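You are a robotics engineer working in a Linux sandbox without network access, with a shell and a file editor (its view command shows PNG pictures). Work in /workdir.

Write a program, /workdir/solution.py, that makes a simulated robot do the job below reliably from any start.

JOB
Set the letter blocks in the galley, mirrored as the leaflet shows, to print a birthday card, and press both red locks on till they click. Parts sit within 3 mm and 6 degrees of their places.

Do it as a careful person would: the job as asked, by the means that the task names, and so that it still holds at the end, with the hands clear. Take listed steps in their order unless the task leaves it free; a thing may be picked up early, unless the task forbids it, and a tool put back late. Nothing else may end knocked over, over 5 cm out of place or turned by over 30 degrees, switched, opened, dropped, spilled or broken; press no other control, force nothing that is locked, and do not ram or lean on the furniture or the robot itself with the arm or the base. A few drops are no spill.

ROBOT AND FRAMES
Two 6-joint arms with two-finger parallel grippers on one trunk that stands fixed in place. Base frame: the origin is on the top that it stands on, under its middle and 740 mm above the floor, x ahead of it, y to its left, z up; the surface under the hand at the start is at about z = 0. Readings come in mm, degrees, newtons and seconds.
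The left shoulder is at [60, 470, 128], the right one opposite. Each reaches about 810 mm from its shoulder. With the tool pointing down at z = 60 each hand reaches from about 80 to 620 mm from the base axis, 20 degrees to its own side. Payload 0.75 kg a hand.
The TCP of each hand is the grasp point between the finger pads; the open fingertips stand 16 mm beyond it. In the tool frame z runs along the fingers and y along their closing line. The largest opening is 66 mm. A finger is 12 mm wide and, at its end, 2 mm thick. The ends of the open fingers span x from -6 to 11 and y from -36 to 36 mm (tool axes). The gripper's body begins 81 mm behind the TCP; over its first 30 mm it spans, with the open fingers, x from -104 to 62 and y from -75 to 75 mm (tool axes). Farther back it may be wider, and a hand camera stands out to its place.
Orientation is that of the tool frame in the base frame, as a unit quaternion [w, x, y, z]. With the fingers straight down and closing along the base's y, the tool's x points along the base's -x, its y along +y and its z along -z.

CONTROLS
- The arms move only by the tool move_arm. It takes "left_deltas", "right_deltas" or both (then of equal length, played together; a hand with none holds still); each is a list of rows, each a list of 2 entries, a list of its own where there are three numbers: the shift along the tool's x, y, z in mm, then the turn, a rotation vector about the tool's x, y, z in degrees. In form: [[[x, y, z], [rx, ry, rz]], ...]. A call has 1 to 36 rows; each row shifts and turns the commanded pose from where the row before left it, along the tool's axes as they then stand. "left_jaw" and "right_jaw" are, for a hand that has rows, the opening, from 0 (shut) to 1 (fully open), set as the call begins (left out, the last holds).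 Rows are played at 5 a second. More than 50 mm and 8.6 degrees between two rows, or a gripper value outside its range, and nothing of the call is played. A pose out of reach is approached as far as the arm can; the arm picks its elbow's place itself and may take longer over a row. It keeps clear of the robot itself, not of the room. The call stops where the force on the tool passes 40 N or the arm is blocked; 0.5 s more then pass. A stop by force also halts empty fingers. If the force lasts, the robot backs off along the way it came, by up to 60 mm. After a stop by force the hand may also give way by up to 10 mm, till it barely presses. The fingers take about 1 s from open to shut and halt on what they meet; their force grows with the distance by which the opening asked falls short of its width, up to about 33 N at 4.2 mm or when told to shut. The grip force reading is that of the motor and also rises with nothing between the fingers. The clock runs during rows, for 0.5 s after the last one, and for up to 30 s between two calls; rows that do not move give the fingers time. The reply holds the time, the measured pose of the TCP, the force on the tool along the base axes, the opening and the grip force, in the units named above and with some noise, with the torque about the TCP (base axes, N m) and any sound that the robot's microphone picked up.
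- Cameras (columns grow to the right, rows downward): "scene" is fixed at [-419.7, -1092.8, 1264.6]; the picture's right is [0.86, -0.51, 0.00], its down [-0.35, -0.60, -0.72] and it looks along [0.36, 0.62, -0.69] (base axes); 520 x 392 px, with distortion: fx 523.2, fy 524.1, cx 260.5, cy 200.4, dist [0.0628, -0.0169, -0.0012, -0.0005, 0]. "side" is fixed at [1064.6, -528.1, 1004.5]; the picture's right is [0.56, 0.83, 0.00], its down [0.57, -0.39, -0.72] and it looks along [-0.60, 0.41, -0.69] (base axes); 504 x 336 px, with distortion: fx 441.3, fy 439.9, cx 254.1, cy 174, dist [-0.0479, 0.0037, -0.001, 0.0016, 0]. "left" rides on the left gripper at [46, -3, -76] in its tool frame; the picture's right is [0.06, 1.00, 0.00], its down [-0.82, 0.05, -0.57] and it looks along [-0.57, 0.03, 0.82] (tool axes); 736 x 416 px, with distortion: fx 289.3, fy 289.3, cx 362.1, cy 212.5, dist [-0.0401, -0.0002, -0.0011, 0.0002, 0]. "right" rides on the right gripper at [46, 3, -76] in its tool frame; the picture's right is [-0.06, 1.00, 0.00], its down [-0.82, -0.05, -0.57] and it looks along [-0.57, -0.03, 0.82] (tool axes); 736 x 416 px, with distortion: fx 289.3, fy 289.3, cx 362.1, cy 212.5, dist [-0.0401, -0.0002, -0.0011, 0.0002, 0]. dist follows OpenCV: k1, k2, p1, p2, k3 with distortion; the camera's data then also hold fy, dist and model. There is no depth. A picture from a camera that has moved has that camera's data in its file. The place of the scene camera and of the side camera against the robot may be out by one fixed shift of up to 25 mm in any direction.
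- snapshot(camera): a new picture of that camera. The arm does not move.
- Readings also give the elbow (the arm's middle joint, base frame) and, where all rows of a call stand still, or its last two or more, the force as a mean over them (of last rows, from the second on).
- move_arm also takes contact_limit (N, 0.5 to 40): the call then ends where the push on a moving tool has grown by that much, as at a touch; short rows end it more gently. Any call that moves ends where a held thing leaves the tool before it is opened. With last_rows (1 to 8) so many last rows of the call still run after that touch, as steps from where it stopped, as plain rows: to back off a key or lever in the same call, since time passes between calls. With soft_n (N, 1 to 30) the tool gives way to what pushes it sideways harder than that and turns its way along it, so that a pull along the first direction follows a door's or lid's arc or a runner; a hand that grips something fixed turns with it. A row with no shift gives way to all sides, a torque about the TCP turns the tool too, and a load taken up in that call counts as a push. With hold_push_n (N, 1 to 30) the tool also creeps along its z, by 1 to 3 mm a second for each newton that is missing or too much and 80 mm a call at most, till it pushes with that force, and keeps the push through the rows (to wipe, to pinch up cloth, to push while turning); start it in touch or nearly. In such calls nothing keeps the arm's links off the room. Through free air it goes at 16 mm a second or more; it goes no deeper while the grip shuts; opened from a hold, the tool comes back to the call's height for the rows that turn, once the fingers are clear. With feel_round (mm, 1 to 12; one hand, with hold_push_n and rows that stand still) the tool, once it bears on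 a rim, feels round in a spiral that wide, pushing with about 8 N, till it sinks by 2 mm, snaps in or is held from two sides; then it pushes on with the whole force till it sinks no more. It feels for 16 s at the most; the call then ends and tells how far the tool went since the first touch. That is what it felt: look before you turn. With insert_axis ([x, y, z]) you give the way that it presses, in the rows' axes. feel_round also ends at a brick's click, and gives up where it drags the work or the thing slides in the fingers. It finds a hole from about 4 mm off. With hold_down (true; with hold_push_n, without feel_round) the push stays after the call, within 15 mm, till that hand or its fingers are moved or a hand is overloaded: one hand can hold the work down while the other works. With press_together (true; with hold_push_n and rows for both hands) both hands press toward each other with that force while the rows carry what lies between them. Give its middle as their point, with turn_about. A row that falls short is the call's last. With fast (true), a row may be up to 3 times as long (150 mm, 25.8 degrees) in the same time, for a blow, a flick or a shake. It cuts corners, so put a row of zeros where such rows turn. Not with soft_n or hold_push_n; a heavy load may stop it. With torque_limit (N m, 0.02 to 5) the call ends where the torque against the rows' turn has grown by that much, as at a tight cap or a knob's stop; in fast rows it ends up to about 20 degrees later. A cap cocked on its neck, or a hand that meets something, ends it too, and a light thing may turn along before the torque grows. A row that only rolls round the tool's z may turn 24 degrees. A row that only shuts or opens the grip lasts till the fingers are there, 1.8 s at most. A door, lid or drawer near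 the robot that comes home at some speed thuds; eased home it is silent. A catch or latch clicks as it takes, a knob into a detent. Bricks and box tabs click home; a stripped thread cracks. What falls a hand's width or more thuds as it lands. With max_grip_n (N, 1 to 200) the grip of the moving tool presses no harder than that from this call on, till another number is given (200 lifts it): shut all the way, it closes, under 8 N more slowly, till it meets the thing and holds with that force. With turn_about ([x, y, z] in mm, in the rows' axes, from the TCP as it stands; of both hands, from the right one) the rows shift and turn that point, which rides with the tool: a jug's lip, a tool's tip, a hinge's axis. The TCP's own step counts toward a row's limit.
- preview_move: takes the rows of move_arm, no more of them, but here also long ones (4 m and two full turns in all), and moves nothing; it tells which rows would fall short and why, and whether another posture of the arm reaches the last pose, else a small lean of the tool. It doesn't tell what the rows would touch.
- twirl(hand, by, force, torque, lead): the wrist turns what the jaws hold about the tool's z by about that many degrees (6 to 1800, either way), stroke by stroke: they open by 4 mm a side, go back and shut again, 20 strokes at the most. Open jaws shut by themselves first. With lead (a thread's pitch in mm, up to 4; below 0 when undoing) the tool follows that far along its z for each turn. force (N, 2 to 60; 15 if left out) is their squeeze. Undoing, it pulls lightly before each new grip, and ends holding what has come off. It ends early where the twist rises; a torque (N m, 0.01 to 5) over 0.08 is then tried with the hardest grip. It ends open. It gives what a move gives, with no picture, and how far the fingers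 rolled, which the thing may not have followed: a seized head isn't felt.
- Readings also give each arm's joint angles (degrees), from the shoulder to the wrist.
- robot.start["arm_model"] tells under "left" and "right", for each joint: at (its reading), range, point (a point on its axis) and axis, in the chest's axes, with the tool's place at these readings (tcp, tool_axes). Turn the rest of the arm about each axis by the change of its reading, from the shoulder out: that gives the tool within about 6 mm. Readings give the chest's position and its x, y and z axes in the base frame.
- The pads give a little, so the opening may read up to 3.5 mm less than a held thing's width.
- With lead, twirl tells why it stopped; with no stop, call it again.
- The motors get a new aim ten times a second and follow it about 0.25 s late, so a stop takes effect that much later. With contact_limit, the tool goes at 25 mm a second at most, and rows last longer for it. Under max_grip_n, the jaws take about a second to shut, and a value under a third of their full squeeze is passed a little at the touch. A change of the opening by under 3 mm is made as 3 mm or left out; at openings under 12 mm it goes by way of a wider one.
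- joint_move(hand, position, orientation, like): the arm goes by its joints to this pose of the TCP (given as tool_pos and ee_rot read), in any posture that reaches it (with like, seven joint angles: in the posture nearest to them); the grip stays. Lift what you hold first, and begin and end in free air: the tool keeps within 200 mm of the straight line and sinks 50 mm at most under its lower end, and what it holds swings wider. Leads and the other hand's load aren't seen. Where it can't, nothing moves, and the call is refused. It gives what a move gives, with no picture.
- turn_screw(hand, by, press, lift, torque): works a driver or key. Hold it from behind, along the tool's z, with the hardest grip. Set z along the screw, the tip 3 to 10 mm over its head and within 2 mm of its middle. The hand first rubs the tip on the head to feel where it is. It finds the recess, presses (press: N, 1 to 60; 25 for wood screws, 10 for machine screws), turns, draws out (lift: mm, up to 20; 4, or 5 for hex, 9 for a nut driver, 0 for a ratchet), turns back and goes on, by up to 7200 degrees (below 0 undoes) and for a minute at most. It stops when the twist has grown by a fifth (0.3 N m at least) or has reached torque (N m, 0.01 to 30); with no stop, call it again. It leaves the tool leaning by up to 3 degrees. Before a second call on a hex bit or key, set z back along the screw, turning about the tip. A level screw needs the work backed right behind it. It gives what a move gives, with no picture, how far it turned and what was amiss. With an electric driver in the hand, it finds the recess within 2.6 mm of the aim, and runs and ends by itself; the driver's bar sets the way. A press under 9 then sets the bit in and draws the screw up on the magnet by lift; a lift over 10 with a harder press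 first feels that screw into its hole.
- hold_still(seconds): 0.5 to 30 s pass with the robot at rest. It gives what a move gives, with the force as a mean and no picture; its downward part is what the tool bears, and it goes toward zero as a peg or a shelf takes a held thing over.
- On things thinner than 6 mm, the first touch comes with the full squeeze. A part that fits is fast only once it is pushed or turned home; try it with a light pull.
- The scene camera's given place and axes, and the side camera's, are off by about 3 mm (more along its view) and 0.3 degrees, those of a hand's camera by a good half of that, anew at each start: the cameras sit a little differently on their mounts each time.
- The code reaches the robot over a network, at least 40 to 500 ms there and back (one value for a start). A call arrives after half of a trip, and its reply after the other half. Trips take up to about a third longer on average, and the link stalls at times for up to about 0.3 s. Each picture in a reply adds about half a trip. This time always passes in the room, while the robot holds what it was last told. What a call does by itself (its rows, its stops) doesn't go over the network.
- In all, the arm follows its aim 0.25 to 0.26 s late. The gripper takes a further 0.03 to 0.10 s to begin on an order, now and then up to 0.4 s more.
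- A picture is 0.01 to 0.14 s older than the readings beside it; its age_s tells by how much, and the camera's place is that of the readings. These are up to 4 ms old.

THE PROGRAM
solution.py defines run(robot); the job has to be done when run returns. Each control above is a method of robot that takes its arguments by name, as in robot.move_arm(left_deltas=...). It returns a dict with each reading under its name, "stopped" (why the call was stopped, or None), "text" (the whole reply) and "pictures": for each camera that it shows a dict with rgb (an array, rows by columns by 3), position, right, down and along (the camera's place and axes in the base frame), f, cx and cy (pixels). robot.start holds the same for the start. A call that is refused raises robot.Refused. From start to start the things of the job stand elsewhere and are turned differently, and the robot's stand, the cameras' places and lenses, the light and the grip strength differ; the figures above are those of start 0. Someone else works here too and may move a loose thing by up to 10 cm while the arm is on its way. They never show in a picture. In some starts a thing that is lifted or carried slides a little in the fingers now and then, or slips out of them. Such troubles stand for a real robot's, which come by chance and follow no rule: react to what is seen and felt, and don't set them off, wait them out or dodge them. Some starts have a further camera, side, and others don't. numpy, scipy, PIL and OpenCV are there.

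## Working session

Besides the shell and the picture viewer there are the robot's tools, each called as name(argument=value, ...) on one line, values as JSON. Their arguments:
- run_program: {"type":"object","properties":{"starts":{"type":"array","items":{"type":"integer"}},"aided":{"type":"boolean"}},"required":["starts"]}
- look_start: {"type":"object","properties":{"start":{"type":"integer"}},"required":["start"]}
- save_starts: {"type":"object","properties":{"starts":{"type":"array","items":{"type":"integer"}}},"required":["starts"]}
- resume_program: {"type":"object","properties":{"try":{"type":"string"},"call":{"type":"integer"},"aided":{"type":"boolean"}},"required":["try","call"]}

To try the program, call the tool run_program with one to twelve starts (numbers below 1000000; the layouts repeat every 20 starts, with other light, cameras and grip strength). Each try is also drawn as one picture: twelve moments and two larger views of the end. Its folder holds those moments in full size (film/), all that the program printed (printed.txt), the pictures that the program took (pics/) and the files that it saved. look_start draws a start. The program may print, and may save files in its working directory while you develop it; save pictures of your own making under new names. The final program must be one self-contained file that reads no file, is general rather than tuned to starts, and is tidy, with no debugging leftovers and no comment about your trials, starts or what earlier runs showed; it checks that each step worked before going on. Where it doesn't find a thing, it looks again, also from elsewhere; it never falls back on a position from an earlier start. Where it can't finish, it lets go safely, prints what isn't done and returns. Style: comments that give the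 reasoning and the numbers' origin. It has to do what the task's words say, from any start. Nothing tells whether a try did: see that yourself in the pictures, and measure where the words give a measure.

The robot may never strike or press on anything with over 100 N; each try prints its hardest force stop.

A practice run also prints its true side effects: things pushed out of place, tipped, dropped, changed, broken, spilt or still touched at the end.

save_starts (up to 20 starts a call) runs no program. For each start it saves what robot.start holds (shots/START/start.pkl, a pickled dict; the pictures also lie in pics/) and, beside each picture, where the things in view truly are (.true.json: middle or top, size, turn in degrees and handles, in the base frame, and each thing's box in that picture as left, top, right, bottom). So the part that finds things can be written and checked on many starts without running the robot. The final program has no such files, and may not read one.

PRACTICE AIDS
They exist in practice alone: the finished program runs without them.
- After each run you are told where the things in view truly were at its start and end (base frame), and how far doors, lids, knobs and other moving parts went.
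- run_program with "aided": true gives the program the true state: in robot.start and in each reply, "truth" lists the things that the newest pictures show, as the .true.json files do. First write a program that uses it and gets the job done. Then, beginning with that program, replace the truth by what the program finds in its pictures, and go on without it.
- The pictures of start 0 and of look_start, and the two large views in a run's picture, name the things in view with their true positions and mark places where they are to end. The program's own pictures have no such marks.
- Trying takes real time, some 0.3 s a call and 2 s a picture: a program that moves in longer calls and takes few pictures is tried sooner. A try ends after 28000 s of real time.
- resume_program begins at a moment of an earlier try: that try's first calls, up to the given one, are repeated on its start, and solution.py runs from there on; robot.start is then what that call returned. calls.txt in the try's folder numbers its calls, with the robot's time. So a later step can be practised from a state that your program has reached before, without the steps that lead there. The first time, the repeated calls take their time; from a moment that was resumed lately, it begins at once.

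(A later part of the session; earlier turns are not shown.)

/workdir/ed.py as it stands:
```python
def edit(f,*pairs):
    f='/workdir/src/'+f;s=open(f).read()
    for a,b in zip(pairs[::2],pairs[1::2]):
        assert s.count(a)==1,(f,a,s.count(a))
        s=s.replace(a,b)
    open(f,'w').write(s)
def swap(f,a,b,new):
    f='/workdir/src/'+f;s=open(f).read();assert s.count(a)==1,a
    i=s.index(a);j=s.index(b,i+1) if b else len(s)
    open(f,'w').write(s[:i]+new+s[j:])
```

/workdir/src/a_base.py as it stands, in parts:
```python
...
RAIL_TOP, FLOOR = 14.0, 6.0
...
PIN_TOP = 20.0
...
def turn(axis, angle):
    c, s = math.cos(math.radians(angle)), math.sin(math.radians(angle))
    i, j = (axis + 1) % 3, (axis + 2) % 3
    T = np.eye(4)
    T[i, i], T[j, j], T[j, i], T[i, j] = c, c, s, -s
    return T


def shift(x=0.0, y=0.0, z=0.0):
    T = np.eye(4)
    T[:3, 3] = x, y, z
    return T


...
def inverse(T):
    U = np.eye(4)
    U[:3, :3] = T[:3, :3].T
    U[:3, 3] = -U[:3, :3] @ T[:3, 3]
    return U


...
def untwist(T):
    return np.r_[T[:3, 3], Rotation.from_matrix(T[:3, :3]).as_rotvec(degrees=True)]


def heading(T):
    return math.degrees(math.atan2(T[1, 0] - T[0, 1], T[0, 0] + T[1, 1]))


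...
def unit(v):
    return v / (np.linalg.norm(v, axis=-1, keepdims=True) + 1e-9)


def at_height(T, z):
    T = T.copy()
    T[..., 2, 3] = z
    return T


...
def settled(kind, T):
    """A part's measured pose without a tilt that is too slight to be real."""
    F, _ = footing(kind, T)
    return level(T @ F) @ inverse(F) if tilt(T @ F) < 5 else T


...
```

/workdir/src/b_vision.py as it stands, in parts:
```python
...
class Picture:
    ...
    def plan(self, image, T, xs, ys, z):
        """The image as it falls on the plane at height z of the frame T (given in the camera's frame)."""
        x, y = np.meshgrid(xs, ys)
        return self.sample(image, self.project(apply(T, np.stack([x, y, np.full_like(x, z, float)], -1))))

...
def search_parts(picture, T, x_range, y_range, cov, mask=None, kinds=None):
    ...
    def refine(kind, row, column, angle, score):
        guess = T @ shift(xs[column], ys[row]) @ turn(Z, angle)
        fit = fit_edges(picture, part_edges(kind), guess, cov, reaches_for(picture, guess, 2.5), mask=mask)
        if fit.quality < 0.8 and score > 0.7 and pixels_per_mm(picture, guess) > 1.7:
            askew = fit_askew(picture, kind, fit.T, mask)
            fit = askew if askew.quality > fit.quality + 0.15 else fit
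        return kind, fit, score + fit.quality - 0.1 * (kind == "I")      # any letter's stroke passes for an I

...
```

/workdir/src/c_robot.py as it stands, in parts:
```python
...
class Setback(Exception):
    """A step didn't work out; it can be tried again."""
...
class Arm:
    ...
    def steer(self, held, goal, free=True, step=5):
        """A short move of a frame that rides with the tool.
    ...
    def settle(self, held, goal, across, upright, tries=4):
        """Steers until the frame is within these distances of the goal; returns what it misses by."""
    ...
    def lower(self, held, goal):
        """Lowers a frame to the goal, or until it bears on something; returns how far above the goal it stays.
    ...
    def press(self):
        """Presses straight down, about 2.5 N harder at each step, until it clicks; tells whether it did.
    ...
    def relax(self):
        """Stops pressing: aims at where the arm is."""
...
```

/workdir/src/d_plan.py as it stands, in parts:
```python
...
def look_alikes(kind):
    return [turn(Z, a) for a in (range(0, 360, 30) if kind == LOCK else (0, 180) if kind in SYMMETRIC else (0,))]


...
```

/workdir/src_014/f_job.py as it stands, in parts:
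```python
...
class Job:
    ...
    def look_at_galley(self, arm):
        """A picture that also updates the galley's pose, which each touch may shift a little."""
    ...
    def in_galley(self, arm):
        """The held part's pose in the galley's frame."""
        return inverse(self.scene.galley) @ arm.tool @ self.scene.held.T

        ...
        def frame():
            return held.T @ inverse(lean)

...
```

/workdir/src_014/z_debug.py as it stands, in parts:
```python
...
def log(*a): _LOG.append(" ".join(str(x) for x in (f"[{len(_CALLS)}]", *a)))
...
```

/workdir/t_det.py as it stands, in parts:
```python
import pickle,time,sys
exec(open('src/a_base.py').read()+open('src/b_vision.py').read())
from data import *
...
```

```bash
cd /workdir && cat src/e_scene.py src/z_debug.py build.py ed.py brief.sh
```

```text
# ---------------------------------------------------------------------------------------------- what is where

class Scene:
    """What the pictures have shown of the galley, the loose parts, the set parts and the part in the hand."""

    def __init__(self, calibration):
        self.calibration = calibration
        self.places = list_places()
        self.parts = []
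        self.galley = np.eye(4)     # as last seen, by the arm that saw it: better nearby than the filter's estimate
        self.galley_lost = False
        self.held = None            # a Part whose pose is in the tool's frame

    def camera(self, picture):
        return self.calibration.camera(picture.hand, picture.q)

    def set_parts(self):
        return [Part(p.kind, self.galley @ p.found) for p in self.places if p.found is not None]

    def clear_of_hand(self, picture):
        mask = picture.free.copy()
        if self.held:
            T = inverse(self.calibration.mount(picture.hand)) @ self.held.T
            picture.hide(mask, apply(T, corners(self.held.kind)), 4)
        return mask

    def fit_galley(self, picture):
        """Fits the galley where it is expected and, if the picture bears that out, learns from it."""
        expected, H, cov = self.calibration.expect(picture.hand, picture.q)
        start, doubt = expected, math.sqrt(max(cov[0, 0], cov[1, 1]))
        if doubt > 4:
            angles = np.arange(-12, 13, 2) if cov[5, 5] > 4 else np.arange(-4, 5, 2)
            best = search_galley([picture], [inverse(expected)], (0, 0), min(3 * doubt, 45), angles, 2)[0][1]
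            start = expected @ best
        mask = self.clear_of_hand(picture)
        for place in self.places:
            if place.found is not None:
                picture.hide(mask, apply(start @ place.found, corners(place.kind)), 4)
        reaches = [10, 7, 5, 3, 2] if doubt > 4 else [8, 5, 3, 2] if doubt > 1 else [4, 3, 2]
        fit = fit_edges(picture, galley_edges, expected, cov, reaches, start, mask)
        # The long edges fit anywhere along the rails: the cross edges in view have to agree by themselves.
        ends = fit.seen & (abs(fit.edges[:, Y + 3]) > 0.5)
        ok = fit.seen.sum() >= 50 and fit.quality > 0.7 and (ends.sum() < 10 or fit.good[ends].mean() > 0.45)
        log("    galley", picture.hand, f"doubt {doubt:.1f} q {fit.quality:.2f} n {fit.seen.sum()} ends {fit.good[ends].sum()}/{ends.sum()}", ok, untwist(inverse(expected) @ fit.T))   #D
        if not ok:
            return None
        self.calibration.update(expected, H, cov, fit)
        self.galley = self.camera(picture) @ fit.T
        return fit

    def find_galley(self, pictures):
        """Searches the middle of the table for the galley; tells whether it is found."""
        guesses = []
        for _, T in search_galley(pictures, [self.camera(p) for p in pictures], (290, 0), 190, range(0, 360, 5), 3):
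            if len(guesses) < 3 and all(abs(heading(inverse(T) @ other)) > 25 for other in guesses):
                guesses.append(T)
        before, best = (self.calibration.x, self.calibration.P), (0, None)
        for guess in guesses:
            self.calibration.x, self.calibration.P = (a.copy() for a in before)
            self.calibration.place_galley(guess)
            fits = [f for f in map(self.fit_galley, self.fullest_first(pictures)) if f]
            on_ends = sum(f.good[abs(f.edges[:, Y + 3]) > 0.5].sum() for f in fits)
            score = sum(f.good.sum() for f in fits) if on_ends >= 40 else 0
            log("  galley guess", guess[:2, 3], heading(guess), score, on_ends)   #D
            if score > best[0]:
                best = score, (self.calibration.x, self.calibration.P)
            if len(fits) == len(pictures) and score:
                break
        self.calibration.x, self.calibration.P = best[1] or before
        self.galley = self.calibration.galley()
        self.galley_lost = best[0] == 0
        return not self.galley_lost

    def fullest_first(self, pictures):
        """Those pictures that should show the galley, by how much of it."""
        def in_view(picture):
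            points = apply(inverse(self.camera(picture)) @ self.calibration.galley(), GALLEY_EDGES[:, :3])
            return np.sum(picture.sample(picture.free, picture.project(points)) * (points[:, 2] > 20))
        return sorted((p for p in pictures if in_view(p) > 100), key=in_view, reverse=True)

    def look_for_parts(self, picture, centre, x_span, y_span, leaflet):
        """Brings the list of loose parts up to date within a window round centre."""
        camera, mask = self.camera(picture), self.clear_of_hand(picture)
        window = inverse(camera) @ shift(*centre)
        height = camera[2, 3]
        seen = []
        for kind, fit, score in search_parts(picture, window, x_span, y_span, spread(3, 3, 4, 0.6, 0.6, 6), mask):
            T = camera @ fit.T
            on_leaflet = T[0, 3] > leaflet[0] + leaflet[1] * T[1, 3]        # it has pictures of the parts
            if not on_leaflet and all(apart(T, other.T) > 10 for other in self.set_parts()):
                seen.append(Part(kind, T, score - height / 1000))           # a near look counts for more
        for part in seen:
            rivals = [p for p in self.parts if apart(p.T, part.T) < 16]
            if all(p.score < part.score or (p.kind == part.kind and height < 200) for p in rivals):
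                self.parts = [p for p in self.parts if p not in rivals] + [part]
        return seen

    def see_held(self, picture, just_taken=False):
        """Checks how the part lies in the hand; tells whether it is made out.

        It may slide and turn between the pads, but they keep it centred and square. The gripper's shadow wipes
        out up to half of its edges, so it counts as unmoved unless another pose is borne out clearly better."""
        kind, mount = self.held.kind, self.calibration.mount(picture.hand)
        prior, everywhere = inverse(mount) @ self.held.T, np.ones_like(picture.free)
        among_others = (self.camera(picture) @ prior)[2, 3] < FLOOR + BLOCK_TOP      # which then hide its foot
        model = part_edges(kind, body=not among_others)
        pads = inverse(self.held.T) @ shift(*PAD)
        to_part = np.stack([untwist(pads @ nudge @ inverse(pads)) / 0.01 for nudge in NUDGES], 1)

        def fitted(T, slide, sideways, turning, reaches):
            cov = to_part @ spread(slide, sideways, slide, sideways / 3, turning, sideways / 3) @ to_part.T
            return fit_edges(picture, model, T, cov, reaches, mask=everywhere)
        sideways = 1.5 if just_taken else 0.2
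        still = fitted(prior, 0.15, 0.15, 0.2, [2, 2])
        moved = fitted(prior, 2.5, sideways, 1 if kind == LOCK else 3, [8, 5, 3, 2])
        if max(still.quality, moved.quality) < 0.55:
            guesses = [inverse(mount) @ shift(x, 0, z) @ shift(*PAD) @ turn(Y, angle) @ shift(*-PAD) @ self.held.T
                       for x in (-4, 0, 4) for z in (0, 6) for angle in (-30, -15, 0, 15, 30)]
            other = max((fitted(T, 2.5, sideways, 5, [8, 5, 3, 2]) for T in guesses), key=lambda fit: fit.quality)
            moved = other if other.quality > moved.quality + 0.15 else moved
        fit = moved if just_taken or moved.quality > still.quality + 0.15 else still
        log("    held", f"q {still.quality:.2f} {moved.quality:.2f}", untwist(inverse(prior) @ moved.T), "MOVED" if fit is moved and not just_taken else "")   #D
        if fit is moved and fit.quality > 0.45:
            self.held.T = mount @ fit.T
        return fit.quality > 0.3

    def see_set(self, picture, place):
        """Measures the part at a place anew; tells whether it is seen about where it was."""
        galley = inverse(self.camera(picture)) @ self.galley
        prior = galley @ at_height(level(place.found), FLOOR)
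        cov = spread(2, 2, 2.5, 0.5, 0.5, 1) if place.kind == LOCK else spread(2, 1.5, 1.5, 1.5, 1.5, 3)
        fit = fit_edges(picture, part_edges(place.kind, body=False), prior, cov, reaches_for(picture, prior, 3),
                        mask=self.clear_of_hand(picture))
        log("    set", place.name, f"q {fit.quality:.2f} seen {fit.seen.mean():.2f}", untwist(inverse(galley @ place.T) @ fit.T))   #D
        if fit.quality < 0.65 or fit.seen.mean() < 0.6:
            return False
        place.found = inverse(galley) @ fit.T
        return True

    def bare_table(self, pictures):
        """Spots in the middle with room for a part: where the table has the colour that it has round the galley."""
        step = 4
        xs, ys = np.arange(40, 480, step), np.arange(-260, 260, step)
        colours = []
        for picture in pictures:
            T = inverse(self.camera(picture))
            rgb = picture.plan(cv2.GaussianBlur(picture.rgb.astype(np.float32), (0, 0), 1.5), T, xs, ys, 0)
            hue = (rgb[..., 2] - rgb[..., 0]) / (rgb[..., 2] + rgb[..., 0] + 20)
            colours.append(np.where(picture.plan(picture.free, T, xs, ys, 0) > 0, hue, np.nan))
        hue = np.ma.median(np.ma.masked_invalid(colours), 0).filled(np.nan)
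        x, y = np.meshgrid(xs, ys)
        local = apply(inverse(self.calibration.galley()), np.stack([x, y, 0 * x], -1))
        outside = np.hypot(np.maximum(abs(local[..., 0]) - 124, 0), np.maximum(abs(local[..., 1]) - 60, 0))
        table = np.nanmedian(hue[(outside > 8) & (outside < 20)])
        bare = np.uint8((abs(hue - table) < max(0.06, 0.55 * abs(table))) & (outside > 0))
        room = cv2.distanceTransform(cv2.medianBlur(bare, 3), cv2.DIST_L2, 5) * step
        # A block's half diagonal is 22 mm; the rest is for the fingers and the error of this map.
        rows, columns = np.nonzero((room > 34) & (x >= 110) & (abs(y) < 200))
        spots = np.c_[xs[columns], ys[rows]]
        save("bare", np.uint8(np.clip(room * 4, 0, 255)))   #D
        return spots[peaks(np.minimum(room[rows, columns], 45) - abs(spots[:, 1]) / 100, spots, 0, 22)]



import pickle as _pickle, traceback as _tb
np.set_printoptions(linewidth=200, suppress=True, precision=2)
_CALLS, _LOG, _TRUTH = [], [], {}
def log(*a): _LOG.append(" ".join(str(x) for x in (f"[{len(_CALLS)}]", *a)))
def save(name, im): cv2.imwrite(f"dbg_{name}.png", im)
class _Spy:
    def __init__(s, robot): s._r = robot; s.start = robot.start; s.Refused = robot.Refused
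    def __getattr__(s, name):
        def call(**kw):
            try: r = getattr(s._r, name)(**kw)
            except s.Refused as e:
                _CALLS.append((name, kw, str(e))); log('REFUSED', name, e); raise
            c = dict(r); c['pictures'] = {k: {a: b for a, b in v.items() if a != 'rgb'} for k, v in (r.get('pictures') or {}).items()}
            _CALLS.append((name, kw, c))
            extra = [l for l in r['text'].split('\n') if not l.startswith(('left', 'right', 'chest', 'time', 'every', 'taken'))]
            if extra: log('TEXT', *extra)
            return r
        return call
_run = run
def run(robot):
    spy = _Spy(robot)
    try:
        _run(spy)
        if 'truth' in robot.start: spy.snapshot(camera='scene')
    except Exception: print(_tb.format_exc()[-700:])
    finally:
        print(sum('SETBACK' in l for l in _LOG), 'setbacks')
        open('log.txt', 'w').write('\n'.join(_LOG))
        _pickle.dump(({k: v for k, v in robot.start.items() if k != 'pictures'}, _CALLS), open('log.pkl', 'wb'))
import glob,sys
final='final' in sys.argv
s=''.join(open(f).read() for f in sorted(glob.glob('src/*.py')) if not(final and 'z_' in f))
if final:s=''.join(l for l in s.splitlines(True) if not l.rstrip().endswith('#D'))
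compile(s,'solution.py','exec');open('solution.py','w').write(s);print(len(s.splitlines()),'lines')
def edit(f,*pairs):
    f='/workdir/src/'+f;s=open(f).read()
    for a,b in zip(pairs[::2],pairs[1::2]):
        assert s.count(a)==1,(f,a,s.count(a))
        s=s.replace(a,b)
    open(f,'w').write(s)
def swap(f,a,b,new):
    f='/workdir/src/'+f;s=open(f).read();assert s.count(a)==1,a
    i=s.index(a);j=s.index(b,i+1) if b else len(s)
    open(f,'w').write(s[:i]+new+s[j:])
grep -E "SETBACK|STOPPED|TEXT|REFUSED|MOVED|NOT SET|clicked" runs/$1/log.txt | cut -c1-${2:-120} | head -${3:-25}
```

```bash
cd /workdir && cat src/f_job.py
```

```text
# ---------------------------------------------------------------------------------------------- the job

class Job:
    def __init__(self, robot):
        self.calibration = Calibration()
        self.arms = {hand: Arm(robot, hand, self.calibration) for hand in SHOULDERS}
        self.scene = Scene(self.calibration)
        self.planner = Planner(self.calibration)
        self.working = None         # the arm that isn't parked
        self.taken_from = None      # where the held part stood
        self.lost_at = np.eye(4)    # where a part was last missed
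        self.failed = []            # plans that didn't work out

    # ------------------------------------------------------------------------------------------ getting about

    @staticmethod
    def parking(arm):
        return shift(290, arm.side * 390, 220) @ DOWN

    def use(self, hand):
        """Only one arm is out at a time."""
        if self.working and self.working.hand != hand:
            self.travel(self.working, self.parking(self.working), FULL_OPENING)
        self.working = self.arms.get(hand)
        return self.working

    def rise(self, arm, step=12):
        """Straight up, until the fingertips are as high as when carrying."""
        lack = CARRY + GRIP_HEIGHT - apply(arm.tool, TIP)[2]
        if lack > 6:
            arm.move(shift(z=lack) @ arm.tool, step=step)
        if not arm.aim_known:
            arm.jump(arm.tool)

    def travel(self, arm, goal, opening=None):
        """To a pose at carrying height or above: straight if that is clear, else by way of roomier places."""
        self.rise(arm)
        start = arm.tool

        def drawn_in(T, share):
            easy = np.array([330, arm.side * 230, max(T[2, 3], 110)])
            return shift(*(share * (easy - T[:3, 3]))) @ T
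        for share in (0, 0.3, 0.6, 1):
            path = arm.route([drawn_in(start, share), drawn_in(goal, share), goal] if share else [goal])
            tools = np.array([self.calibration.tool(arm.hand, q) for q in path])
            if (share == 1 or self.planner.keeps_clear(tools)) and arm.can_follow(path):
                if arm.follow(path, opening):
                    return
                break
        raise Setback("the arm can't get there")

    # ------------------------------------------------------------------------------------------ looking round

    @staticmethod
    def survey_poses(arm, shifted):
        """Views of the arm's half of the table. From this height each one adds a strip 100 mm deep."""
        return [shift(x, arm.side * (y - shifted), 220 - shifted) @ turn(Z, shifted) @ DOWN for x, y in
                ((235, 330), (320, 340), (405, 340), (405, 150), (320, 130), (235, 110), (150, 110), (160, 260))]

    def pictures_from(self, arm, poses):
        pictures = []
        for T in poses:
            self.travel(arm, T, FULL_OPENING)
            pictures.append(arm.snapshot())
        return pictures

    def view_of(self, T, height, spins):
        """An arm and its pose for looking down on a frame's origin, with the tool spun by one of these angles."""
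        views = [(self.planner.strain(hand, view) + 0.5 * (self.arms[hand] is not self.working) + abs(lean) / 20, hand, view)
                 for hand in self.arms for spin in spins for lean in (0, 12, -12, 24, -24)
                 for view in [level(T) @ turn(Z, spin) @ turn(Y, lean) @ shift(z=height) @ DOWN]]
        strain, hand, view = min(views, key=lambda v: v[0])
        if not np.isfinite(strain):
            raise Setback("there is no way to look there")
        return self.use(hand), view

    def galley_views(self, arm):
        """Pictures of the galley with the wrist turned and leant in several ways, which sets its errors apart."""
        pictures = []
        for along, spin, lean in ((70, 0, 12), (-70, 60, -12), (-70, 180, 12), (70, -100, -12)):
            view = self.calibration.galley() @ shift(along, 0, 140) @ turn(Z, spin) @ turn(Y, lean) @ DOWN
            for share in np.arange(0, 0.6, 0.1):
                nearer = shift(*(share * (np.array([230, arm.side * 300, 140]) - view[:3, 3]))) @ view
                if self.planner.strain(arm.hand, nearer) < 1.2:
                    self.travel(arm, nearer)
                    pictures.append(arm.snapshot())
                    self.scene.fit_galley(pictures[-1])
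                    break
        return pictures

    def explore(self):
        """Finds the galley, calibrates each arm on it, and then finds the leaflet, the parts and the bare table."""
        for arm in self.arms.values():
            arm.jump(self.parking(arm))
        everything, surveys = [], []
        for hand in self.arms:
            arm = self.use(hand)
            for shifted in (0, 30, -20):
                pictures = self.pictures_from(arm, self.survey_poses(arm, shifted))
                nominal = inverse(self.calibration.mounts[hand])
                self.calibration.shift_fingers(hand, finger_offset(pictures, nominal))
                for picture in pictures:
                    picture.hide_fingers(inverse(self.calibration.mount(hand)), arm.opening, 3)
                middle = [p for p in pictures if abs(p.read[1, 3]) < 200]
                if everything and sum(bool(self.scene.fit_galley(p)) for p in self.scene.fullest_first(middle)) >= 2:
                    break
                if self.scene.find_galley(middle):
                    break
            else:
                raise Setback("the galley isn't to be seen")
            surveys += pictures
            pictures = pictures + self.galley_views(arm)
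            # The first fits were linearised far from the truth; go over them again.
            self.calibration.forget(hand)
            self.calibration.loosen_galley(2, 0.5)
            for picture in self.scene.fullest_first(pictures):
                self.scene.fit_galley(picture)
            everything += pictures
            log("calibration", hand, self.calibration.x[Calibration.FIRST[hand]:][:16], self.calibration.x[32:])   #D
        leaflet = leaflet_plane(everything, [self.scene.camera(p) for p in everything])
        self.take_stock(surveys, np.array([520.0, 0, 0.5]) if leaflet is None else leaflet)
        if leaflet is None:         # then allow for one right behind the farthest thing
            outline = apply(self.calibration.galley(), GALLEY_EDGES[:, :3])
            leaflet = np.array([max([outline[:, 0].max()] + [p.T[0, 3] + 20 for p in self.scene.parts]) + 15, 0, 0.5])
        self.planner.leaflet = leaflet
        spots = self.scene.bare_table(surveys)
        self.planner.free_spots = spots[spots[:, 0] < leaflet[0] + leaflet[1] * spots[:, 1] - 45]
        log("leaflet", leaflet, "spots", len(self.planner.free_spots))   #D
        log("parts", *[f"{p.kind}{np.round(p.T[:3, 3])}/{heading(p.T):.0f}/{p.score:.2f}" for p in self.scene.parts])   #D

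    def take_stock(self, pictures, leaflet):
        for picture in pictures:
            x, y, z = self.scene.camera(picture)[:3, 3]
            self.scene.look_for_parts(picture, (x, y, TRAY_FLOOR / 2), (-0.1 * z, 0.9 * z), (-z, z), leaflet)

    def search(self, kind):
        """Looks for another part of a kind, beginning where one was last missed."""
        known = sum(p.kind == kind for p in self.scene.parts)
        near = self.lost_at
        for shifted in (0, 30, -20):
            for arm in sorted(self.arms.values(), key=lambda arm: -arm.side * near[1, 3]):
                for view in sorted(self.survey_poses(arm, shifted), key=lambda view: apart(view, near)):
                    self.take_stock(self.pictures_from(self.use(arm.hand), [view]), self.planner.leaflet)
                    if sum(p.kind == kind for p in self.scene.parts) > known:
                        return True
        return False

    def find_galley_again(self):
        for shifted in (0, 30):
            for hand in self.arms:
                arm = self.use(hand)
                pictures = self.pictures_from(arm, self.survey_poses(arm, shifted)[3:7])
                if self.scene.find_galley(pictures):
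                    return
        raise Setback("the galley isn't to be seen")

    def look_at_hand(self, arm, just_taken=False):
        """A picture that updates the pose of the part in the hand, if there is one."""
        picture = arm.snapshot()
        if self.scene.held and not (self.holding(arm) and self.scene.see_held(picture, just_taken)):
            raise Setback("the part has slipped")
        return picture

    def look_at_galley(self, arm):
        """A picture that also updates the galley's pose, which each touch may shift a little."""
        picture = self.look_at_hand(arm)
        for distance, angle in ((0.6, 0.25), (8, 3)):
            self.calibration.loosen_galley(distance, angle)
            if self.scene.fit_galley(picture):
                return picture
        self.scene.galley_lost = True
        raise Setback("the galley isn't where it was")

    # ------------------------------------------------------------------------------------------ picking up

    def choose(self, place):
        """The easiest plan for a place, or None. Where a letter comes twice, the other place gets its due."""
        scene = self.scene
        parts = [p for p in scene.parts if p.kind == place.kind]
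        later = [p for p in scene.places if p.kind == place.kind and p.found is None and p is not place]

        def plans(part, target):
            return self.planner.plans(part, target, [p for p in scene.parts if p is not part] + scene.set_parts(),
                                      scene.set_parts())

        def due(part):
            if not later or len(parts) < 2:
                return 0
            return min([p.cost for other in parts if other is not part for p in plans(other, later[0])[:1]] + [5])

        def distrust(plan):
            alike = [old for old in self.failed if old.hand == plan.hand and apart(old.part.T, plan.part.T) < 15]
            return sum(0.2 + np.allclose(old.facing @ old.grasp, plan.facing @ plan.grasp, atol=0.1) for old in alike)
        options = [(plan.cost + extra + distrust(plan), plan)
                   for part in parts for extra in [due(part)] for plan in plans(part, place)]
        return min(options, key=lambda option: option[0])[1] if options else None

    def look_at_part(self, arm, part):
        """A close look at a part; returns it as it is now."""
        picture = arm.snapshot()
        self.scene.parts.remove(part)
        seen = self.scene.look_for_parts(picture, part.T[:3, 3], (-50, 50), (-50, 50), self.planner.leaflet)
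        same = [p for p in seen if p.kind == part.kind and apart(p.T, part.T) < 20]
        if not same:
            self.lost_at = part.T
            raise Setback("the part isn't where it was")
        log("  part", part.kind, untwist(inverse(part.T) @ same[0].T), f"z {same[0].T[2, 3]:.1f} score {same[0].score:.2f}")   #D
        return same[0]

    def pick(self, plan):
        arm, part, grasp = self.use(plan.hand), plan.part, plan.grasp
        meant = settled(part.T) @ plan.facing
        self.travel(arm, at_height(meant, CARRY) @ grasp, plan.opening)
        # Look from carrying height, then again with the fingertips 8 mm over the part.
        for lift in (size(part.kind)[2] + 8 - GRIP_HEIGHT, None):
            part = self.look_at_part(arm, part)
            if part.kind == LOCK:
                meant = shift(*part.T[:3, 3]) @ turn(Z, heading(meant))
            else:
                now = min((settled(part.T) @ f for f in look_alikes(part.kind)), key=lambda T: abs(heading(inverse(meant) @ T)))
                if abs(heading(inverse(meant) @ now)) > 12:
                    raise Setback("the part has been turned")
                meant = now
            if lift:
                arm.move(meant @ shift(z=lift) @ grasp, step=12)
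        spare = (plan.opening - size(part.kind)[0 if abs(grasp[0, 1]) > 0.5 else 1]) / 2
        arm.settle(inverse(grasp), meant @ shift(z=size(part.kind)[2] + 8 - GRIP_HEIGHT), spare - 2, 5)
        arm.move(meant @ grasp, step=7, free=False)
        miss = arm.settle(inverse(grasp), meant, 1.8, 1.8)
        if np.abs(miss[:3]).max() > 3.5:
            raise Setback("the fingers don't get down round the part")
        arm.grip(0)
        width = plan.opening - 2 * spare
        log("  gripped", arm.opening, width)   #D
        if not width - 4.5 < arm.opening < width + 2:        # the pads give by up to 3.5 mm
            arm.grip(plan.opening)
            raise Setback("the fingers didn't close on the part")
        self.scene.parts.remove(part)
        self.taken_from = level(meant)
        # The pads centre the part and square it up; what is left is how it sits between them.
        held = inverse(arm.tool) @ meant
        ideal = inverse(grasp)
        pitch = untwist(held @ grasp)[3 + Y]
        self.scene.held = Part(part.kind, shift(held[0, 3], 0, held[2, 3]) @ turn(Y, pitch) @ shift(*-ideal[:3, 3]) @ ideal)
        self.rise(arm)
        self.look_at_hand(arm, just_taken=True)
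        log("  in hand", untwist(grasp @ self.scene.held.T))   #D
        return arm

    # ------------------------------------------------------------------------------------------ putting down

    @staticmethod
    def holding(arm):
        """Told to shut, the fingers stay apart only on a part; the thinnest is 12.5 mm."""
        return arm.opening > 6

    def let_go(self, arm):
        """Opens by 6 mm a side, which fits between the two lines, and goes straight up."""
        arm.relax()
        arm.grip(arm.opening + 13)      # the pads were squeezed by a millimetre
        self.scene.held = None
        self.rise(arm, step=8)

    def put_down(self, arm, spot):
        """Stands the held part on a free spot."""
        held = self.scene.held
        self.travel(arm, at_height(spot, CARRY) @ inverse(held.T))
        self.scene.see_held(arm.snapshot())
        arm.move(shift(z=12) @ spot @ inverse(held.T), step=12)
        arm.lower(held.T, shift(z=-8) @ spot)
        self.lost_at = arm.tool @ held.T
        if self.holding(arm):
            self.scene.parts.append(Part(held.kind, level(self.lost_at)))
        self.let_go(arm)

    def in_galley(self, arm):
        """The held part's pose in the galley's frame."""
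        return inverse(self.scene.galley) @ arm.tool @ self.scene.held.T

    def bring_over(self, arm, T):
        """Brings the held part to T in the galley's frame, with a look from carrying height and one from there."""
        scene = self.scene
        self.travel(arm, self.calibration.galley() @ at_height(T, CARRY) @ inverse(scene.held.T))
        self.look_at_galley(arm)
        arm.move(scene.galley @ T @ inverse(scene.held.T), step=10)
        self.look_at_galley(arm)

    def leave(self, arm, place):
        """Lets go of the part at its place and checks how it sits."""
        place.found = self.in_galley(arm)
        self.let_go(arm)
        picture = self.look_at_galley(arm)
        if not (self.scene.see_set(picture, place) and place.suits(place.found)):
            self.inspect([place])
        elif place.before:
            self.scene.see_set(picture, place.before)

    def set_block(self, arm, place):
        """Puts the block into its channel 3.5 mm short of its neighbour, then pushes it up to its place.

        The arm strays by more than the 1.5 mm of play. So the block goes in on a slant: its low end dips into
        the channel with room to spare, and is moved up to the wall, where the high end drops off its rail."""
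        scene, held = self.scene, self.scene.held
        lean = slant(arm.hand, place, scene.galley)
        low_side, dip = -np.sign(lean[Z, Y]), abs(lean[Z, Y]) * BLOCK_LENGTH / 2
        seat = shift(z=dip) @ place.T
        entry = shift(-3.5 + min(0, place.before.found[0, 3] - place.before.T[0, 3]) if place.before else -3.5) @ seat
        self.bring_over(arm, at_height(shift(-1, -3 * low_side) @ entry, RAIL_TOP + dip + 6) @ lean)

        def frame():
            return held.T @ inverse(lean)

        def miss():
            return untwist(inverse(seat) @ self.in_galley(arm) @ inverse(lean))
        # Over the seat, the block is at 8 mm with its low end on a rail, at 4 mm with its high end, else in.
        for aside in (3, 4, 3, 5):
            over = shift(0, -aside * low_side) @ entry
            arm.settle(frame(), scene.galley @ at_height(over, RAIL_TOP + dip + 4), 1.5, 2.5)
            arm.lower(frame(), scene.galley @ shift(z=3) @ over)
            log("  dipped", aside, low_side, miss())   #D
            for beyond in (0.5, 2, 3.5, 5, 6.5):
                if not 2.5 < miss()[Z] < 7:
                    break
                arm.steer(frame(), scene.galley @ shift(0, beyond * low_side, -1) @ entry, free=False, step=3)
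                log("  swept", beyond, miss())   #D
            arm.relax()
            self.look_at_galley(arm)
            log("  peck", miss())   #D
            if miss()[Z] < 3 and abs(miss()[Y]) < 1.5:
                break
        else:
            raise Setback("the block doesn't go into its channel")
        before = scene.galley
        for beyond in (1.5, 2.5, 3.5, 5, 7):
            if miss()[X] > -0.3 or (inverse(before) @ scene.galley)[X, 3] > 1:        # there, or pushing the galley along
                break
            arm.steer(frame(), scene.galley @ shift(beyond, miss()[Y], -1) @ seat, free=False, step=2)
            self.look_at_galley(arm)
            log("  slide", beyond, miss(), (inverse(before) @ scene.galley)[:2, 3])   #D
        self.leave(arm, place)

    def set_lock(self, arm, place):
        """Feels the lock onto its pin, whose chamfer forgives about a millimetre, and presses it while holding it."""
        scene, held = self.scene, self.scene.held
        self.bring_over(arm, at_height(shift(-2) @ place.T, PIN_TOP + 6))       # clear of the last block
        clicks = arm.clicks
        rings = [turn(Z, angle) @ shift(radius) @ turn(Z, -angle) for radius, angles in
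                 ((0, (0, 0)), (1.3, (180, 0, 90, 270)), (2.2, range(180, 540, 45))) for angle in angles]
        for offset in rings:
            arm.settle(held.T, scene.galley @ at_height(offset @ place.T, PIN_TOP + 4), 0.6, 2.5, tries=6)
            arm.lower(held.T, scene.galley @ offset @ shift(z=-2) @ place.T)
            self.look_at_galley(arm)
            miss = untwist(inverse(place.T) @ self.in_galley(arm))
            log("  peck", offset[:2, 3], miss)   #D
            if miss[Z] < (PIN_TOP - FLOOR) / 2:
                break
        else:
            raise Setback("the lock doesn't go onto its pin")
        place.clicked = arm.clicks > clicks or arm.press()
        log("  clicked", place.clicked)   #D
        self.leave(arm, place)

    def press_lock(self, place):
        """Presses a lock from above with shut fingertips: they can give more than the 25 N at which a grip slides."""
        top = shift(z=LOCK_TOP) @ place.T
        arm, view = self.view_of(self.scene.galley @ top, 60, (0, 180))
        self.travel(arm, view, 45)
        self.look_at_galley(arm)
        tip = inverse(pose(Rotation.from_matrix(self.scene.galley[:3, :3].T @ view[:3, :3]), (0, 0, 0)) @ shift(*-TIP))
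        arm.move(self.scene.galley @ shift(z=8) @ top @ inverse(tip), 0, step=12)
        arm.grip(0)
        arm.settle(tip, self.scene.galley @ shift(z=6) @ top, 1.5, 3)
        clicks = arm.clicks
        arm.lower(tip, self.scene.galley @ shift(z=-4) @ top)
        place.clicked = arm.clicks > clicks or arm.press()
        log("  clicked from above", place.clicked)   #D
        self.rise(arm)
        self.inspect([place])

    # ------------------------------------------------------------------------------------------ the whole

    def inspect(self, places):
        """Looks at these set parts from above. One that doesn't sit well counts as loose again."""
        scene, unsure = self.scene, list(places)
        for height, spins in ((120, (90, 270)), (90, (0, 180)), (150, (45, 135, 225, 315))):
            for _, y, _, _ in LINES:
                line = [p for p in unsure if p.T[1, 3] == y]
                if line:
                    arm, view = self.view_of(scene.galley @ shift(np.mean([p.T[0, 3] for p in line]), y), height, spins)
                    self.travel(arm, view, FULL_OPENING)
                    picture = self.look_at_galley(arm)
                    unsure = [p for p in unsure if not (p in line and scene.see_set(picture, p) and p.suits(p.found))]
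        for place in unsure:
            log("NOT SET", place.name)   #D
            self.lost_at = scene.galley @ place.found
            scene.parts.append(Part(place.kind, self.lost_at))
            place.found, place.clicked = None, False

    def advance(self, place):
        """One step towards filling a place."""
        if self.scene.galley_lost:
            self.find_galley_again()
        if place.found is not None:
            return self.press_lock(place)
        plan = self.choose(place)
        if plan is None:
            if not self.search(place.kind):
                raise Impasse("no such part is to be seen within reach")
            return
        log("==", place.name, plan.hand, f"cost {plan.cost:.2f} lean {180 - tilt(plan.grasp):.0f} open {plan.opening:.0f}", plan.part.T[:3, 3], "" if plan.stopover is None else plan.stopover[:2, 3])   #D
        self.failed.append(plan)
        arm = self.pick(plan)
        if plan.stopover is not None:
            self.put_down(arm, plan.stopover)
        else:
            (self.set_lock if place.kind == LOCK else self.set_block)(arm, place)
        self.failed.pop()

    def free_hand(self):
        """After a setback: puts back what is held and lifts the hand."""
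        arm = self.working
        if self.scene.held and self.holding(arm):
            try:
                return self.put_down(arm, self.taken_from)
            except Setback:         # then set it down right here
                if self.holding(arm):
                    arm.lower(self.scene.held.T, at_height(level(arm.tool @ self.scene.held.T), -8))
                    self.let_go(arm)
        if self.scene.held:
            self.lost_at, self.scene.held = arm.tool, None
        if self.scene.held is None and arm:
            self.rise(arm)

    def do(self):
        self.explore()
        places = self.scene.places
        steps = dict.fromkeys(places + [None], 0)
        checked = False
        while True:
            place = next((p for p in places if not p.done), None)
            if place is None and checked:
                return
            steps[place] += 1
            if steps[place] > 14:
                raise Impasse("it has been tried often enough")
            try:
                # The blocks are looked over before the locks shut them in, and everything again at the end.
                if not checked and (place is None or place.kind == LOCK):
                    self.inspect([p for p in places if p.found is not None])
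                    checked = True
                else:
                    checked = False
                    self.advance(place)
            except Setback as setback:
                log("SETBACK", setback)   #D
                self.free_hand()

    def finish(self):
        """Leaves the hands empty and clear of the work."""
        self.free_hand()
        self.use(None)


def run(robot):
    job = Job(robot)
    for stage in (job.do, job.finish):
        try:
            stage()
        except (Impasse, Setback, robot.Refused) as trouble:
            print("Stopped:", trouble)
    missing = [place.name for place in job.scene.places if not place.done]
    print("Not done: " + "; ".join(missing) if missing else "Both words are set and both locks have clicked.")
```

```bash
cd /workdir && cat pecks.py; ls runs | tail -8; python3 pecks.py 014_start20 014_start27 | cut -c1-170 | head -70
```

```text
import sys,re
for run in sys.argv[1:]:
    line=run
    for l in open(f'runs/{run}/log.txt'):
        w=l.split()
        if '==' in l: print(line[:220]); line=w[0]+w[2][:1]+re.search('(left|right)',l).group(1)[0]+': '
        elif w[1] in('peck','slide','dipped','swept','set') and 'nan' not in l:
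            k=[m.start() for m in re.finditer(r'\[',l)][2 if w[1]=='peck' and l.count('[')>2 else 1];v=[float(x) for x in re.findall(r'-?\d+\.?\d*',l[k:])]
            if w[1]=='set':
                if '|' not in line: line+='| %.1f %.1f %.1f'%tuple(v[:3])
            else: line+=dict(peck='P',slide='s',dipped='d',swept='w')[w[1]]+('(%.1f) '%v[0] if w[1]=='slide' else '(%.1f %.1f) '%tuple(v[1:3]) if w[1]!='peck' else '(%.1f %.1f %.1f) '%tuple(v[:3]))
        elif 'SETBACK' in l: line+=' !'+' '.join(w[2:])
    print(line[:220])
011_start0
012_start2
013_start0
013_start2
013_start7
013_start9
014_start20
014_start27
014_start20
[104]Hl: d(3.9 4.7) w(3.9 4.9) w(1.6 1.0) P(-3.3 0.6 1.1) s(-0.7) s(-0.1) | -0.3 -0.3 0.7
[139]Al: d(5.2 4.2) w(4.7 4.3) w(1.5 3.8) w(0.0 1.6) P(-3.0 0.1 1.6) s(-1.6) s(0.1) | -1.0 -0.2 0.9
[172]Pr: d(-4.0 5.2) w(-3.3 4.8) w(-2.8 4.8) w(-0.7 4.6) w(0.2 4.1) w(2.1 2.4) P(-1.8 -0.1 2.4) s(-0.6) s(-0.2) | -0.1 0.2 0.6
[209]Pr: d(-4.3 4.4) w(-4.4 4.3) w(-2.0 4.2) w(-1.3 3.7) w(-0.3 2.7) w(-0.4 2.3) P(-3.6 -0.2 2.4) s(-0.8) s(-1.0) s(-0.5) s(0.4) | 0.2 0.2 1.0
[249]Yl: d(4.9 5.0) w(3.4 4.6) w(1.9 2.3) P(-2.2 0.5 2.5) s(-1.1) s(-1.0) s(0.1) | 0.2 -0.1 0.2
[286]Br: d(-4.2 5.4) w(-3.8 5.4) w(-3.0 4.9) w(-1.6 4.8) w(0.6 4.6) w(1.6 0.8) P(-0.0 -0.3 1.1) | -0.4 -0.3 1.1
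[318]Ir: d(-5.6 5.1) w(-4.3 5.3) w(-2.9 4.9) w(-0.3 3.0) w(-0.6 1.5) P(-5.2 -0.1 2.7) s(-0.3) | -1.4 0.4 0.6
[349]Rl: d(3.9 5.0) w(3.7 4.6) w(2.5 4.6) w(1.5 1.5) P(-5.7 0.6 1.4) s(-2.0) s(-1.5) s(0.0) | -0.4 -0.0 0.5
[388]Tl: d(3.6 5.2) w(3.6 5.0) w(1.9 1.1) P(-3.2 0.4 1.2) s(-1.8) s(-0.2) | -0.2 -0.3 0.6
[420]Hr: d(-4.2 5.5) w(-5.0 5.2) w(-3.5 5.3) w(-2.5 5.0) w(-0.1 4.8) w(2.4 3.3) P(-0.7 -0.9 4.2) d(-6.3 5.8) w(-3.8 5.3) w(-1.5 4.9) w(0.1 5.0) w(1.9 3.3) w(2.0 2.9) P(-1
[497]Dr: d(-5.7 5.3) w(-3.8 5.2) w(-2.7 4.7) w(-0.1 4.3) w(2.5 2.8) w(2.1 1.5) P(-0.6 -0.1 1.9) s(1.0) | 0.3 0.2 0.2
[532]Al: d(4.3 4.5) w(3.6 4.0) w(2.2 0.4) P(-0.7 0.3 0.4) s(-1.0) s(-0.7) s(1.2) | 1.2 0.1 0.1
[568]Yl: d(4.1 4.5) w(3.2 4.3) w(1.6 1.6) P(-1.8 0.9 1.4) s(-0.1) | -0.5 -0.2 0.5
[606]tr: P(2.5 -3.8 14.4) P(2.6 -3.3 14.4) P(1.2 -1.4 13.4) P(2.8 -3.6 13.9) P(2.5 -2.5 13.6) P(2.2 -4.4 13.8) P(-0.3 -2.9 14.0) P(0.7 -4.1 14.0) P(2.2 -7.0 13.9) P(2.7 -
[760]tl: P(-0.9 0.0 0.4) | 1.8 0.1 1.5
014_start27
[76]Hr: d(6.2 5.7) w(4.3 5.8) w(3.8 5.5) w(0.6 2.4) P(-2.7 0.3 1.8) s(-0.1) | -0.5 -0.6 1.4
[107]Al: d(-4.3 4.7) w(-2.7 5.0) w(-2.5 4.5) w(-0.3 4.6) w(0.8 1.6) P(-5.0 -0.4 1.4) s(0.2) | -0.2 -0.5 0.8
[141]Pr: d(5.0 4.8) w(3.5 4.7) w(0.4 2.5) P(-3.3 0.2 2.8) s(-0.3) | 0.2 -0.2 0.7
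[173]Pr: d(3.5 5.2) w(3.2 4.6) w(0.3 1.8) P(-1.7 0.6 2.0) s(-0.3) s(-0.1) | -0.1 -0.2 1.6
[205]Yl: d(-3.3 5.5) w(-3.3 5.7) w(-3.1 5.8) w(-2.3 5.7) w(-2.2 5.4) w(-1.3 5.5) P(-1.7 -1.4 5.5) d(-5.0 5.4) w(-3.4 5.3) w(-3.2 5.4) w(-2.7 4.9) w(-2.7 5.0) w(0.5 3.0) P
[282]Br: d(5.1 5.3) w(4.9 4.9) w(1.4 4.7) w(0.2 3.3) w(0.6 2.0) P(-2.7 0.8 2.3) s(0.0) | -0.4 0.0 1.4
[316]Ir: d(2.6 0.5) P(-4.2 0.4 0.4) s(-2.0) s(-1.9) s(-0.6) s(-0.1) | 0.0 -0.1 0.7
[353]Rl: d(-4.0 5.9) w(-4.1 5.8) w(-0.5 5.6) w(-0.8 5.3) w(0.6 2.8) w(0.5 1.3) P(-4.1 -0.5 1.4) s(0.1) | 0.0 -0.5 0.7
[387]Tl: d(-4.6 5.1) w(-4.2 5.0) w(-1.9 4.8) w(-1.3 4.6) w(1.4 2.2) P(-4.4 -0.5 1.8) s(0.5) | -0.0 0.3 0.7
[419]Hl: d(-4.8 5.0) w(-2.6 4.7) w(-2.5 4.6) w(0.4 0.0) P(-4.2 -0.2 0.4) s(1.4) | 1.0 0.1 1.3
[451]Dr: d(2.8 5.1) w(2.8 4.7) w(0.6 2.0) P(-2.8 0.1 1.9) s(-0.5) s(-0.1) | 0.5 -0.3 1.2
[484]Al: d(-4.4 4.8) w(-5.0 4.9) w(-2.4 4.9) w(-2.3 4.8) w(0.9 1.2) P(-4.5 -0.2 1.2) s(1.4) | 0.7 -0.1 0.7
[518]Yl: d(-3.5 4.7) w(-3.4 5.0) w(-3.0 4.7) w(-1.4 4.9) w(-0.8 4.5) w(-0.8 4.0) P(-3.0 -0.6 3.9) d(-5.5 4.5) w(-4.7 4.3) w(-2.8 4.2) w(-1.9 4.0) w(0.3 0.9) P(-3.6 -0.2 1
[571]tl: P(3.1 -1.2 13.2) P(2.4 -1.3 12.9) P(0.3 -0.1 1.8) | -0.5 0.2 1.1
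[636]tr: P(0.8 0.2 -0.1) | -0.2 0.1 1.0
```

```bash
cd /workdir && cat > p.py <<'EOF'
from ed import *
edit('f_job.py','meant = settled(part.T) @ plan.facing','meant = settled(part.kind, part.T) @ plan.facing',
 'now = min((settled(part.T) @ f for f in look_alikes(part.kind)), key=lambda T: abs(heading(inverse(meant) @ T)))',
 'now = min((settled(part.kind, part.T) @ f for f in look_alikes(part.kind)),\n                          key=lambda T: abs(heading(inverse(meant) @ T)))')
edit('b_vision.py','if fit.quality < 0.8 and score > 0.7 and pixels_per_mm','if fit.quality < 0.8 and score > 0.7 and kind != "I" and pixels_per_mm')
swap('f_job.py','        # Over the seat, the block is at 8 mm','        before = scene.galley','''        # Over the seat, the block is at 8 mm with its low end on a rail, at 4 mm with its high end, else in.
        for attempt, aside in enumerate((3, 3, 4, 4, 5, 3)):
            if attempt % 2 == 0 or miss()[Z] > 7:
                over = shift(0, -aside * low_side) @ entry
                arm.settle(frame(), scene.galley @ at_height(over, RAIL_TOP + dip + 4), 1.5, 2.5)
                arm.lower(frame(), scene.galley @ shift(z=3) @ over)
                log("  dipped", aside, low_side, miss())   #D
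            for beyond in (0.5, 2, 3.5, 5, 6.5, 8.5):       # bearing down lightly, or it drags the galley along
                if not 3 < miss()[Z] < 7 or miss()[Y] * low_side > 0.8:
                    break
                arm.steer(frame(), scene.galley @ shift(0, beyond * low_side, miss()[Z] - 3) @ entry, free=False, step=3)
                log("  swept", beyond, miss())   #D
            if 2 < miss()[Z] < 7:
                arm.lower(frame(), scene.galley @ shift(0, low_side, 0.5) @ entry)
            arm.relax()
            self.look_at_galley(arm)
            log("  peck", miss())   #D
            if miss()[Z] < 3 and abs(miss()[Y]) < 1.5:
                break
        else:
            raise Setback("the block doesn't go into its channel")
''')
swap('f_job.py','        rings = [turn(Z, angle)','        place.clicked = arm.clicks > clicks or arm.press()\n        log("  clicked", place','''
        def miss():
            return untwist(inverse(place.T) @ self.in_galley(arm))

        def on_pin():
            return miss()[Z] < (PIN_TOP - FLOOR) / 2
        offsets = [radius * turn(Z, angle)[:2, X] for radius, angles in
                   ((0, (0, 0)), (1.3, (180, 0, 90, 270)), (2.2, range(180, 540, 45))) for angle in angles]
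        for offset in offsets:
            seat = shift(*offset, -2) @ place.T
            arm.settle(held.T, scene.galley @ at_height(seat, PIN_TOP + 4), 0.6, 2.5, tries=6)
            arm.lower(held.T, scene.galley @ seat)
            self.look_at_galley(arm)
            log("  peck", offset, miss())   #D
            if not on_pin():        # it has strayed on the way down: rub it over the pin's top, up to where it was aimed
                way = unit(offset - miss()[:2])
                for lead in (1, 2, 3.5):
                    if on_pin() or way @ (miss()[:2] - offset) > 0.3:
                        break
                    arm.steer(held.T, scene.galley @ shift(*(lead * way), miss()[Z] - 1) @ seat, free=False, step=2)
                    log("  swept", lead, miss())   #D
                arm.lower(held.T, scene.galley @ seat)
                self.look_at_galley(arm)
                log("  peck", offset, miss())   #D
            if on_pin():
                break
        else:
            raise Setback("the lock doesn't go onto its pin")
''')
edit('z_debug.py',"_pickle.dump(({k: v for k, v in robot.start.items() if k != 'pictures'}, _CALLS)","_pickle.dump(({**robot.start, 'pictures': {k: v for k, v in robot.start['pictures'].items() if k in ('left', 'right')}}, _CALLS)")
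EOF
python3 p.py && python3 build.py && cat replay.py && cat trace.py
```

```text
1813 lines
"""replays a logged run with the solution.py that made it; collects every fit"""
import pickle,glob,cv2,sys,os,numpy as np
np.set_printoptions(linewidth=200,suppress=True,precision=2)
class Refused(Exception):pass
class End(BaseException):pass
class Robot:
    Refused=Refused
    def __init__(s,run,stop=10**9):
        s.start,s.calls=pickle.load(open(f'runs/{run}/log.pkl','rb'))[:2];s.i=0;s.stop=stop
        s.files=[f for f in sorted(glob.glob(f'runs/{run}/pics/*.png'),key=lambda f:int(os.path.basename(f).split('_')[0])) if '/000_' not in f];s.k=0
    def __getattr__(s,name):
        def call(**kw):
            if s.i>=min(len(s.calls),s.stop) or s.calls[s.i][0]!=name:raise End(f'{s.i} {name}')
            r=s.calls[s.i][2];s.i+=1
            if isinstance(r,str):raise Refused(r)
            for c in r['pictures'].values():c['rgb']=cv2.imread(s.files[s.k])[:,:,::-1].copy();s.k+=1
            return r
        return call
def source(run=None):
    text=open(f'runs/{run}/solution.py').read() if run else ''.join(open(f).read() for f in sorted(glob.glob('src/*.py')))
    g={'__name__':'builtins'};exec(compile(text,'sol','exec'),g);g['save']=lambda n,im:cv2.imwrite(f'v/{n}.png',im);return g
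def replay(run,stop=10**9,quiet=False,g=None):
    g=g or source(run);r=Robot(run,stop)
    if quiet:g['log']=lambda *a:0
    job=g['Job'](g['_Spy'](r))
    try:job.do()
    except (End,g['Setback']) as e:print('END',repr(e))
    return g,job,r
if __name__=='__main__':replay(sys.argv[1])
from replay import *
run,a,b=sys.argv[1],int(sys.argv[2]),int(sys.argv[3])
g=source(run);g['log']=lambda *x:(print('   ',*x) if a<=len(g['_CALLS'])<=b and not x[0].startswith('    ') else 0)
J=[];old=g['Arm'].follow
def follow(self,path,*ar,**k):
    q0=self.q.copy();r=old(self,path,*ar,**k);n=len(g['_CALLS']);job=J[0]
    if a<=n<=b and job.scene.held:
        def at(q):
            T=g['inverse'](job.scene.galley)@job.calibration.tool(self.hand,q)@job.scene.held.T
            return T[:3,3]-min((p.T for p in job.scene.places if p.found is None),key=lambda P:g['apart'](P,T))[:3,3]
        print(n,'want',at(path[-1]).round(1),'got',at(self.q).round(1),'dq',(path[-1]-q0).round(2),'err',(self.q-path[-1]).round(2))
    return r
g['Arm'].follow=follow
r=Robot(run,b+1);job=g['Job'](g['_Spy'](r));J.append(job)
try:job.do()
except End:pass
print({h:(x.q.round(),x.bias) for h,x in job.arms.items()})
```

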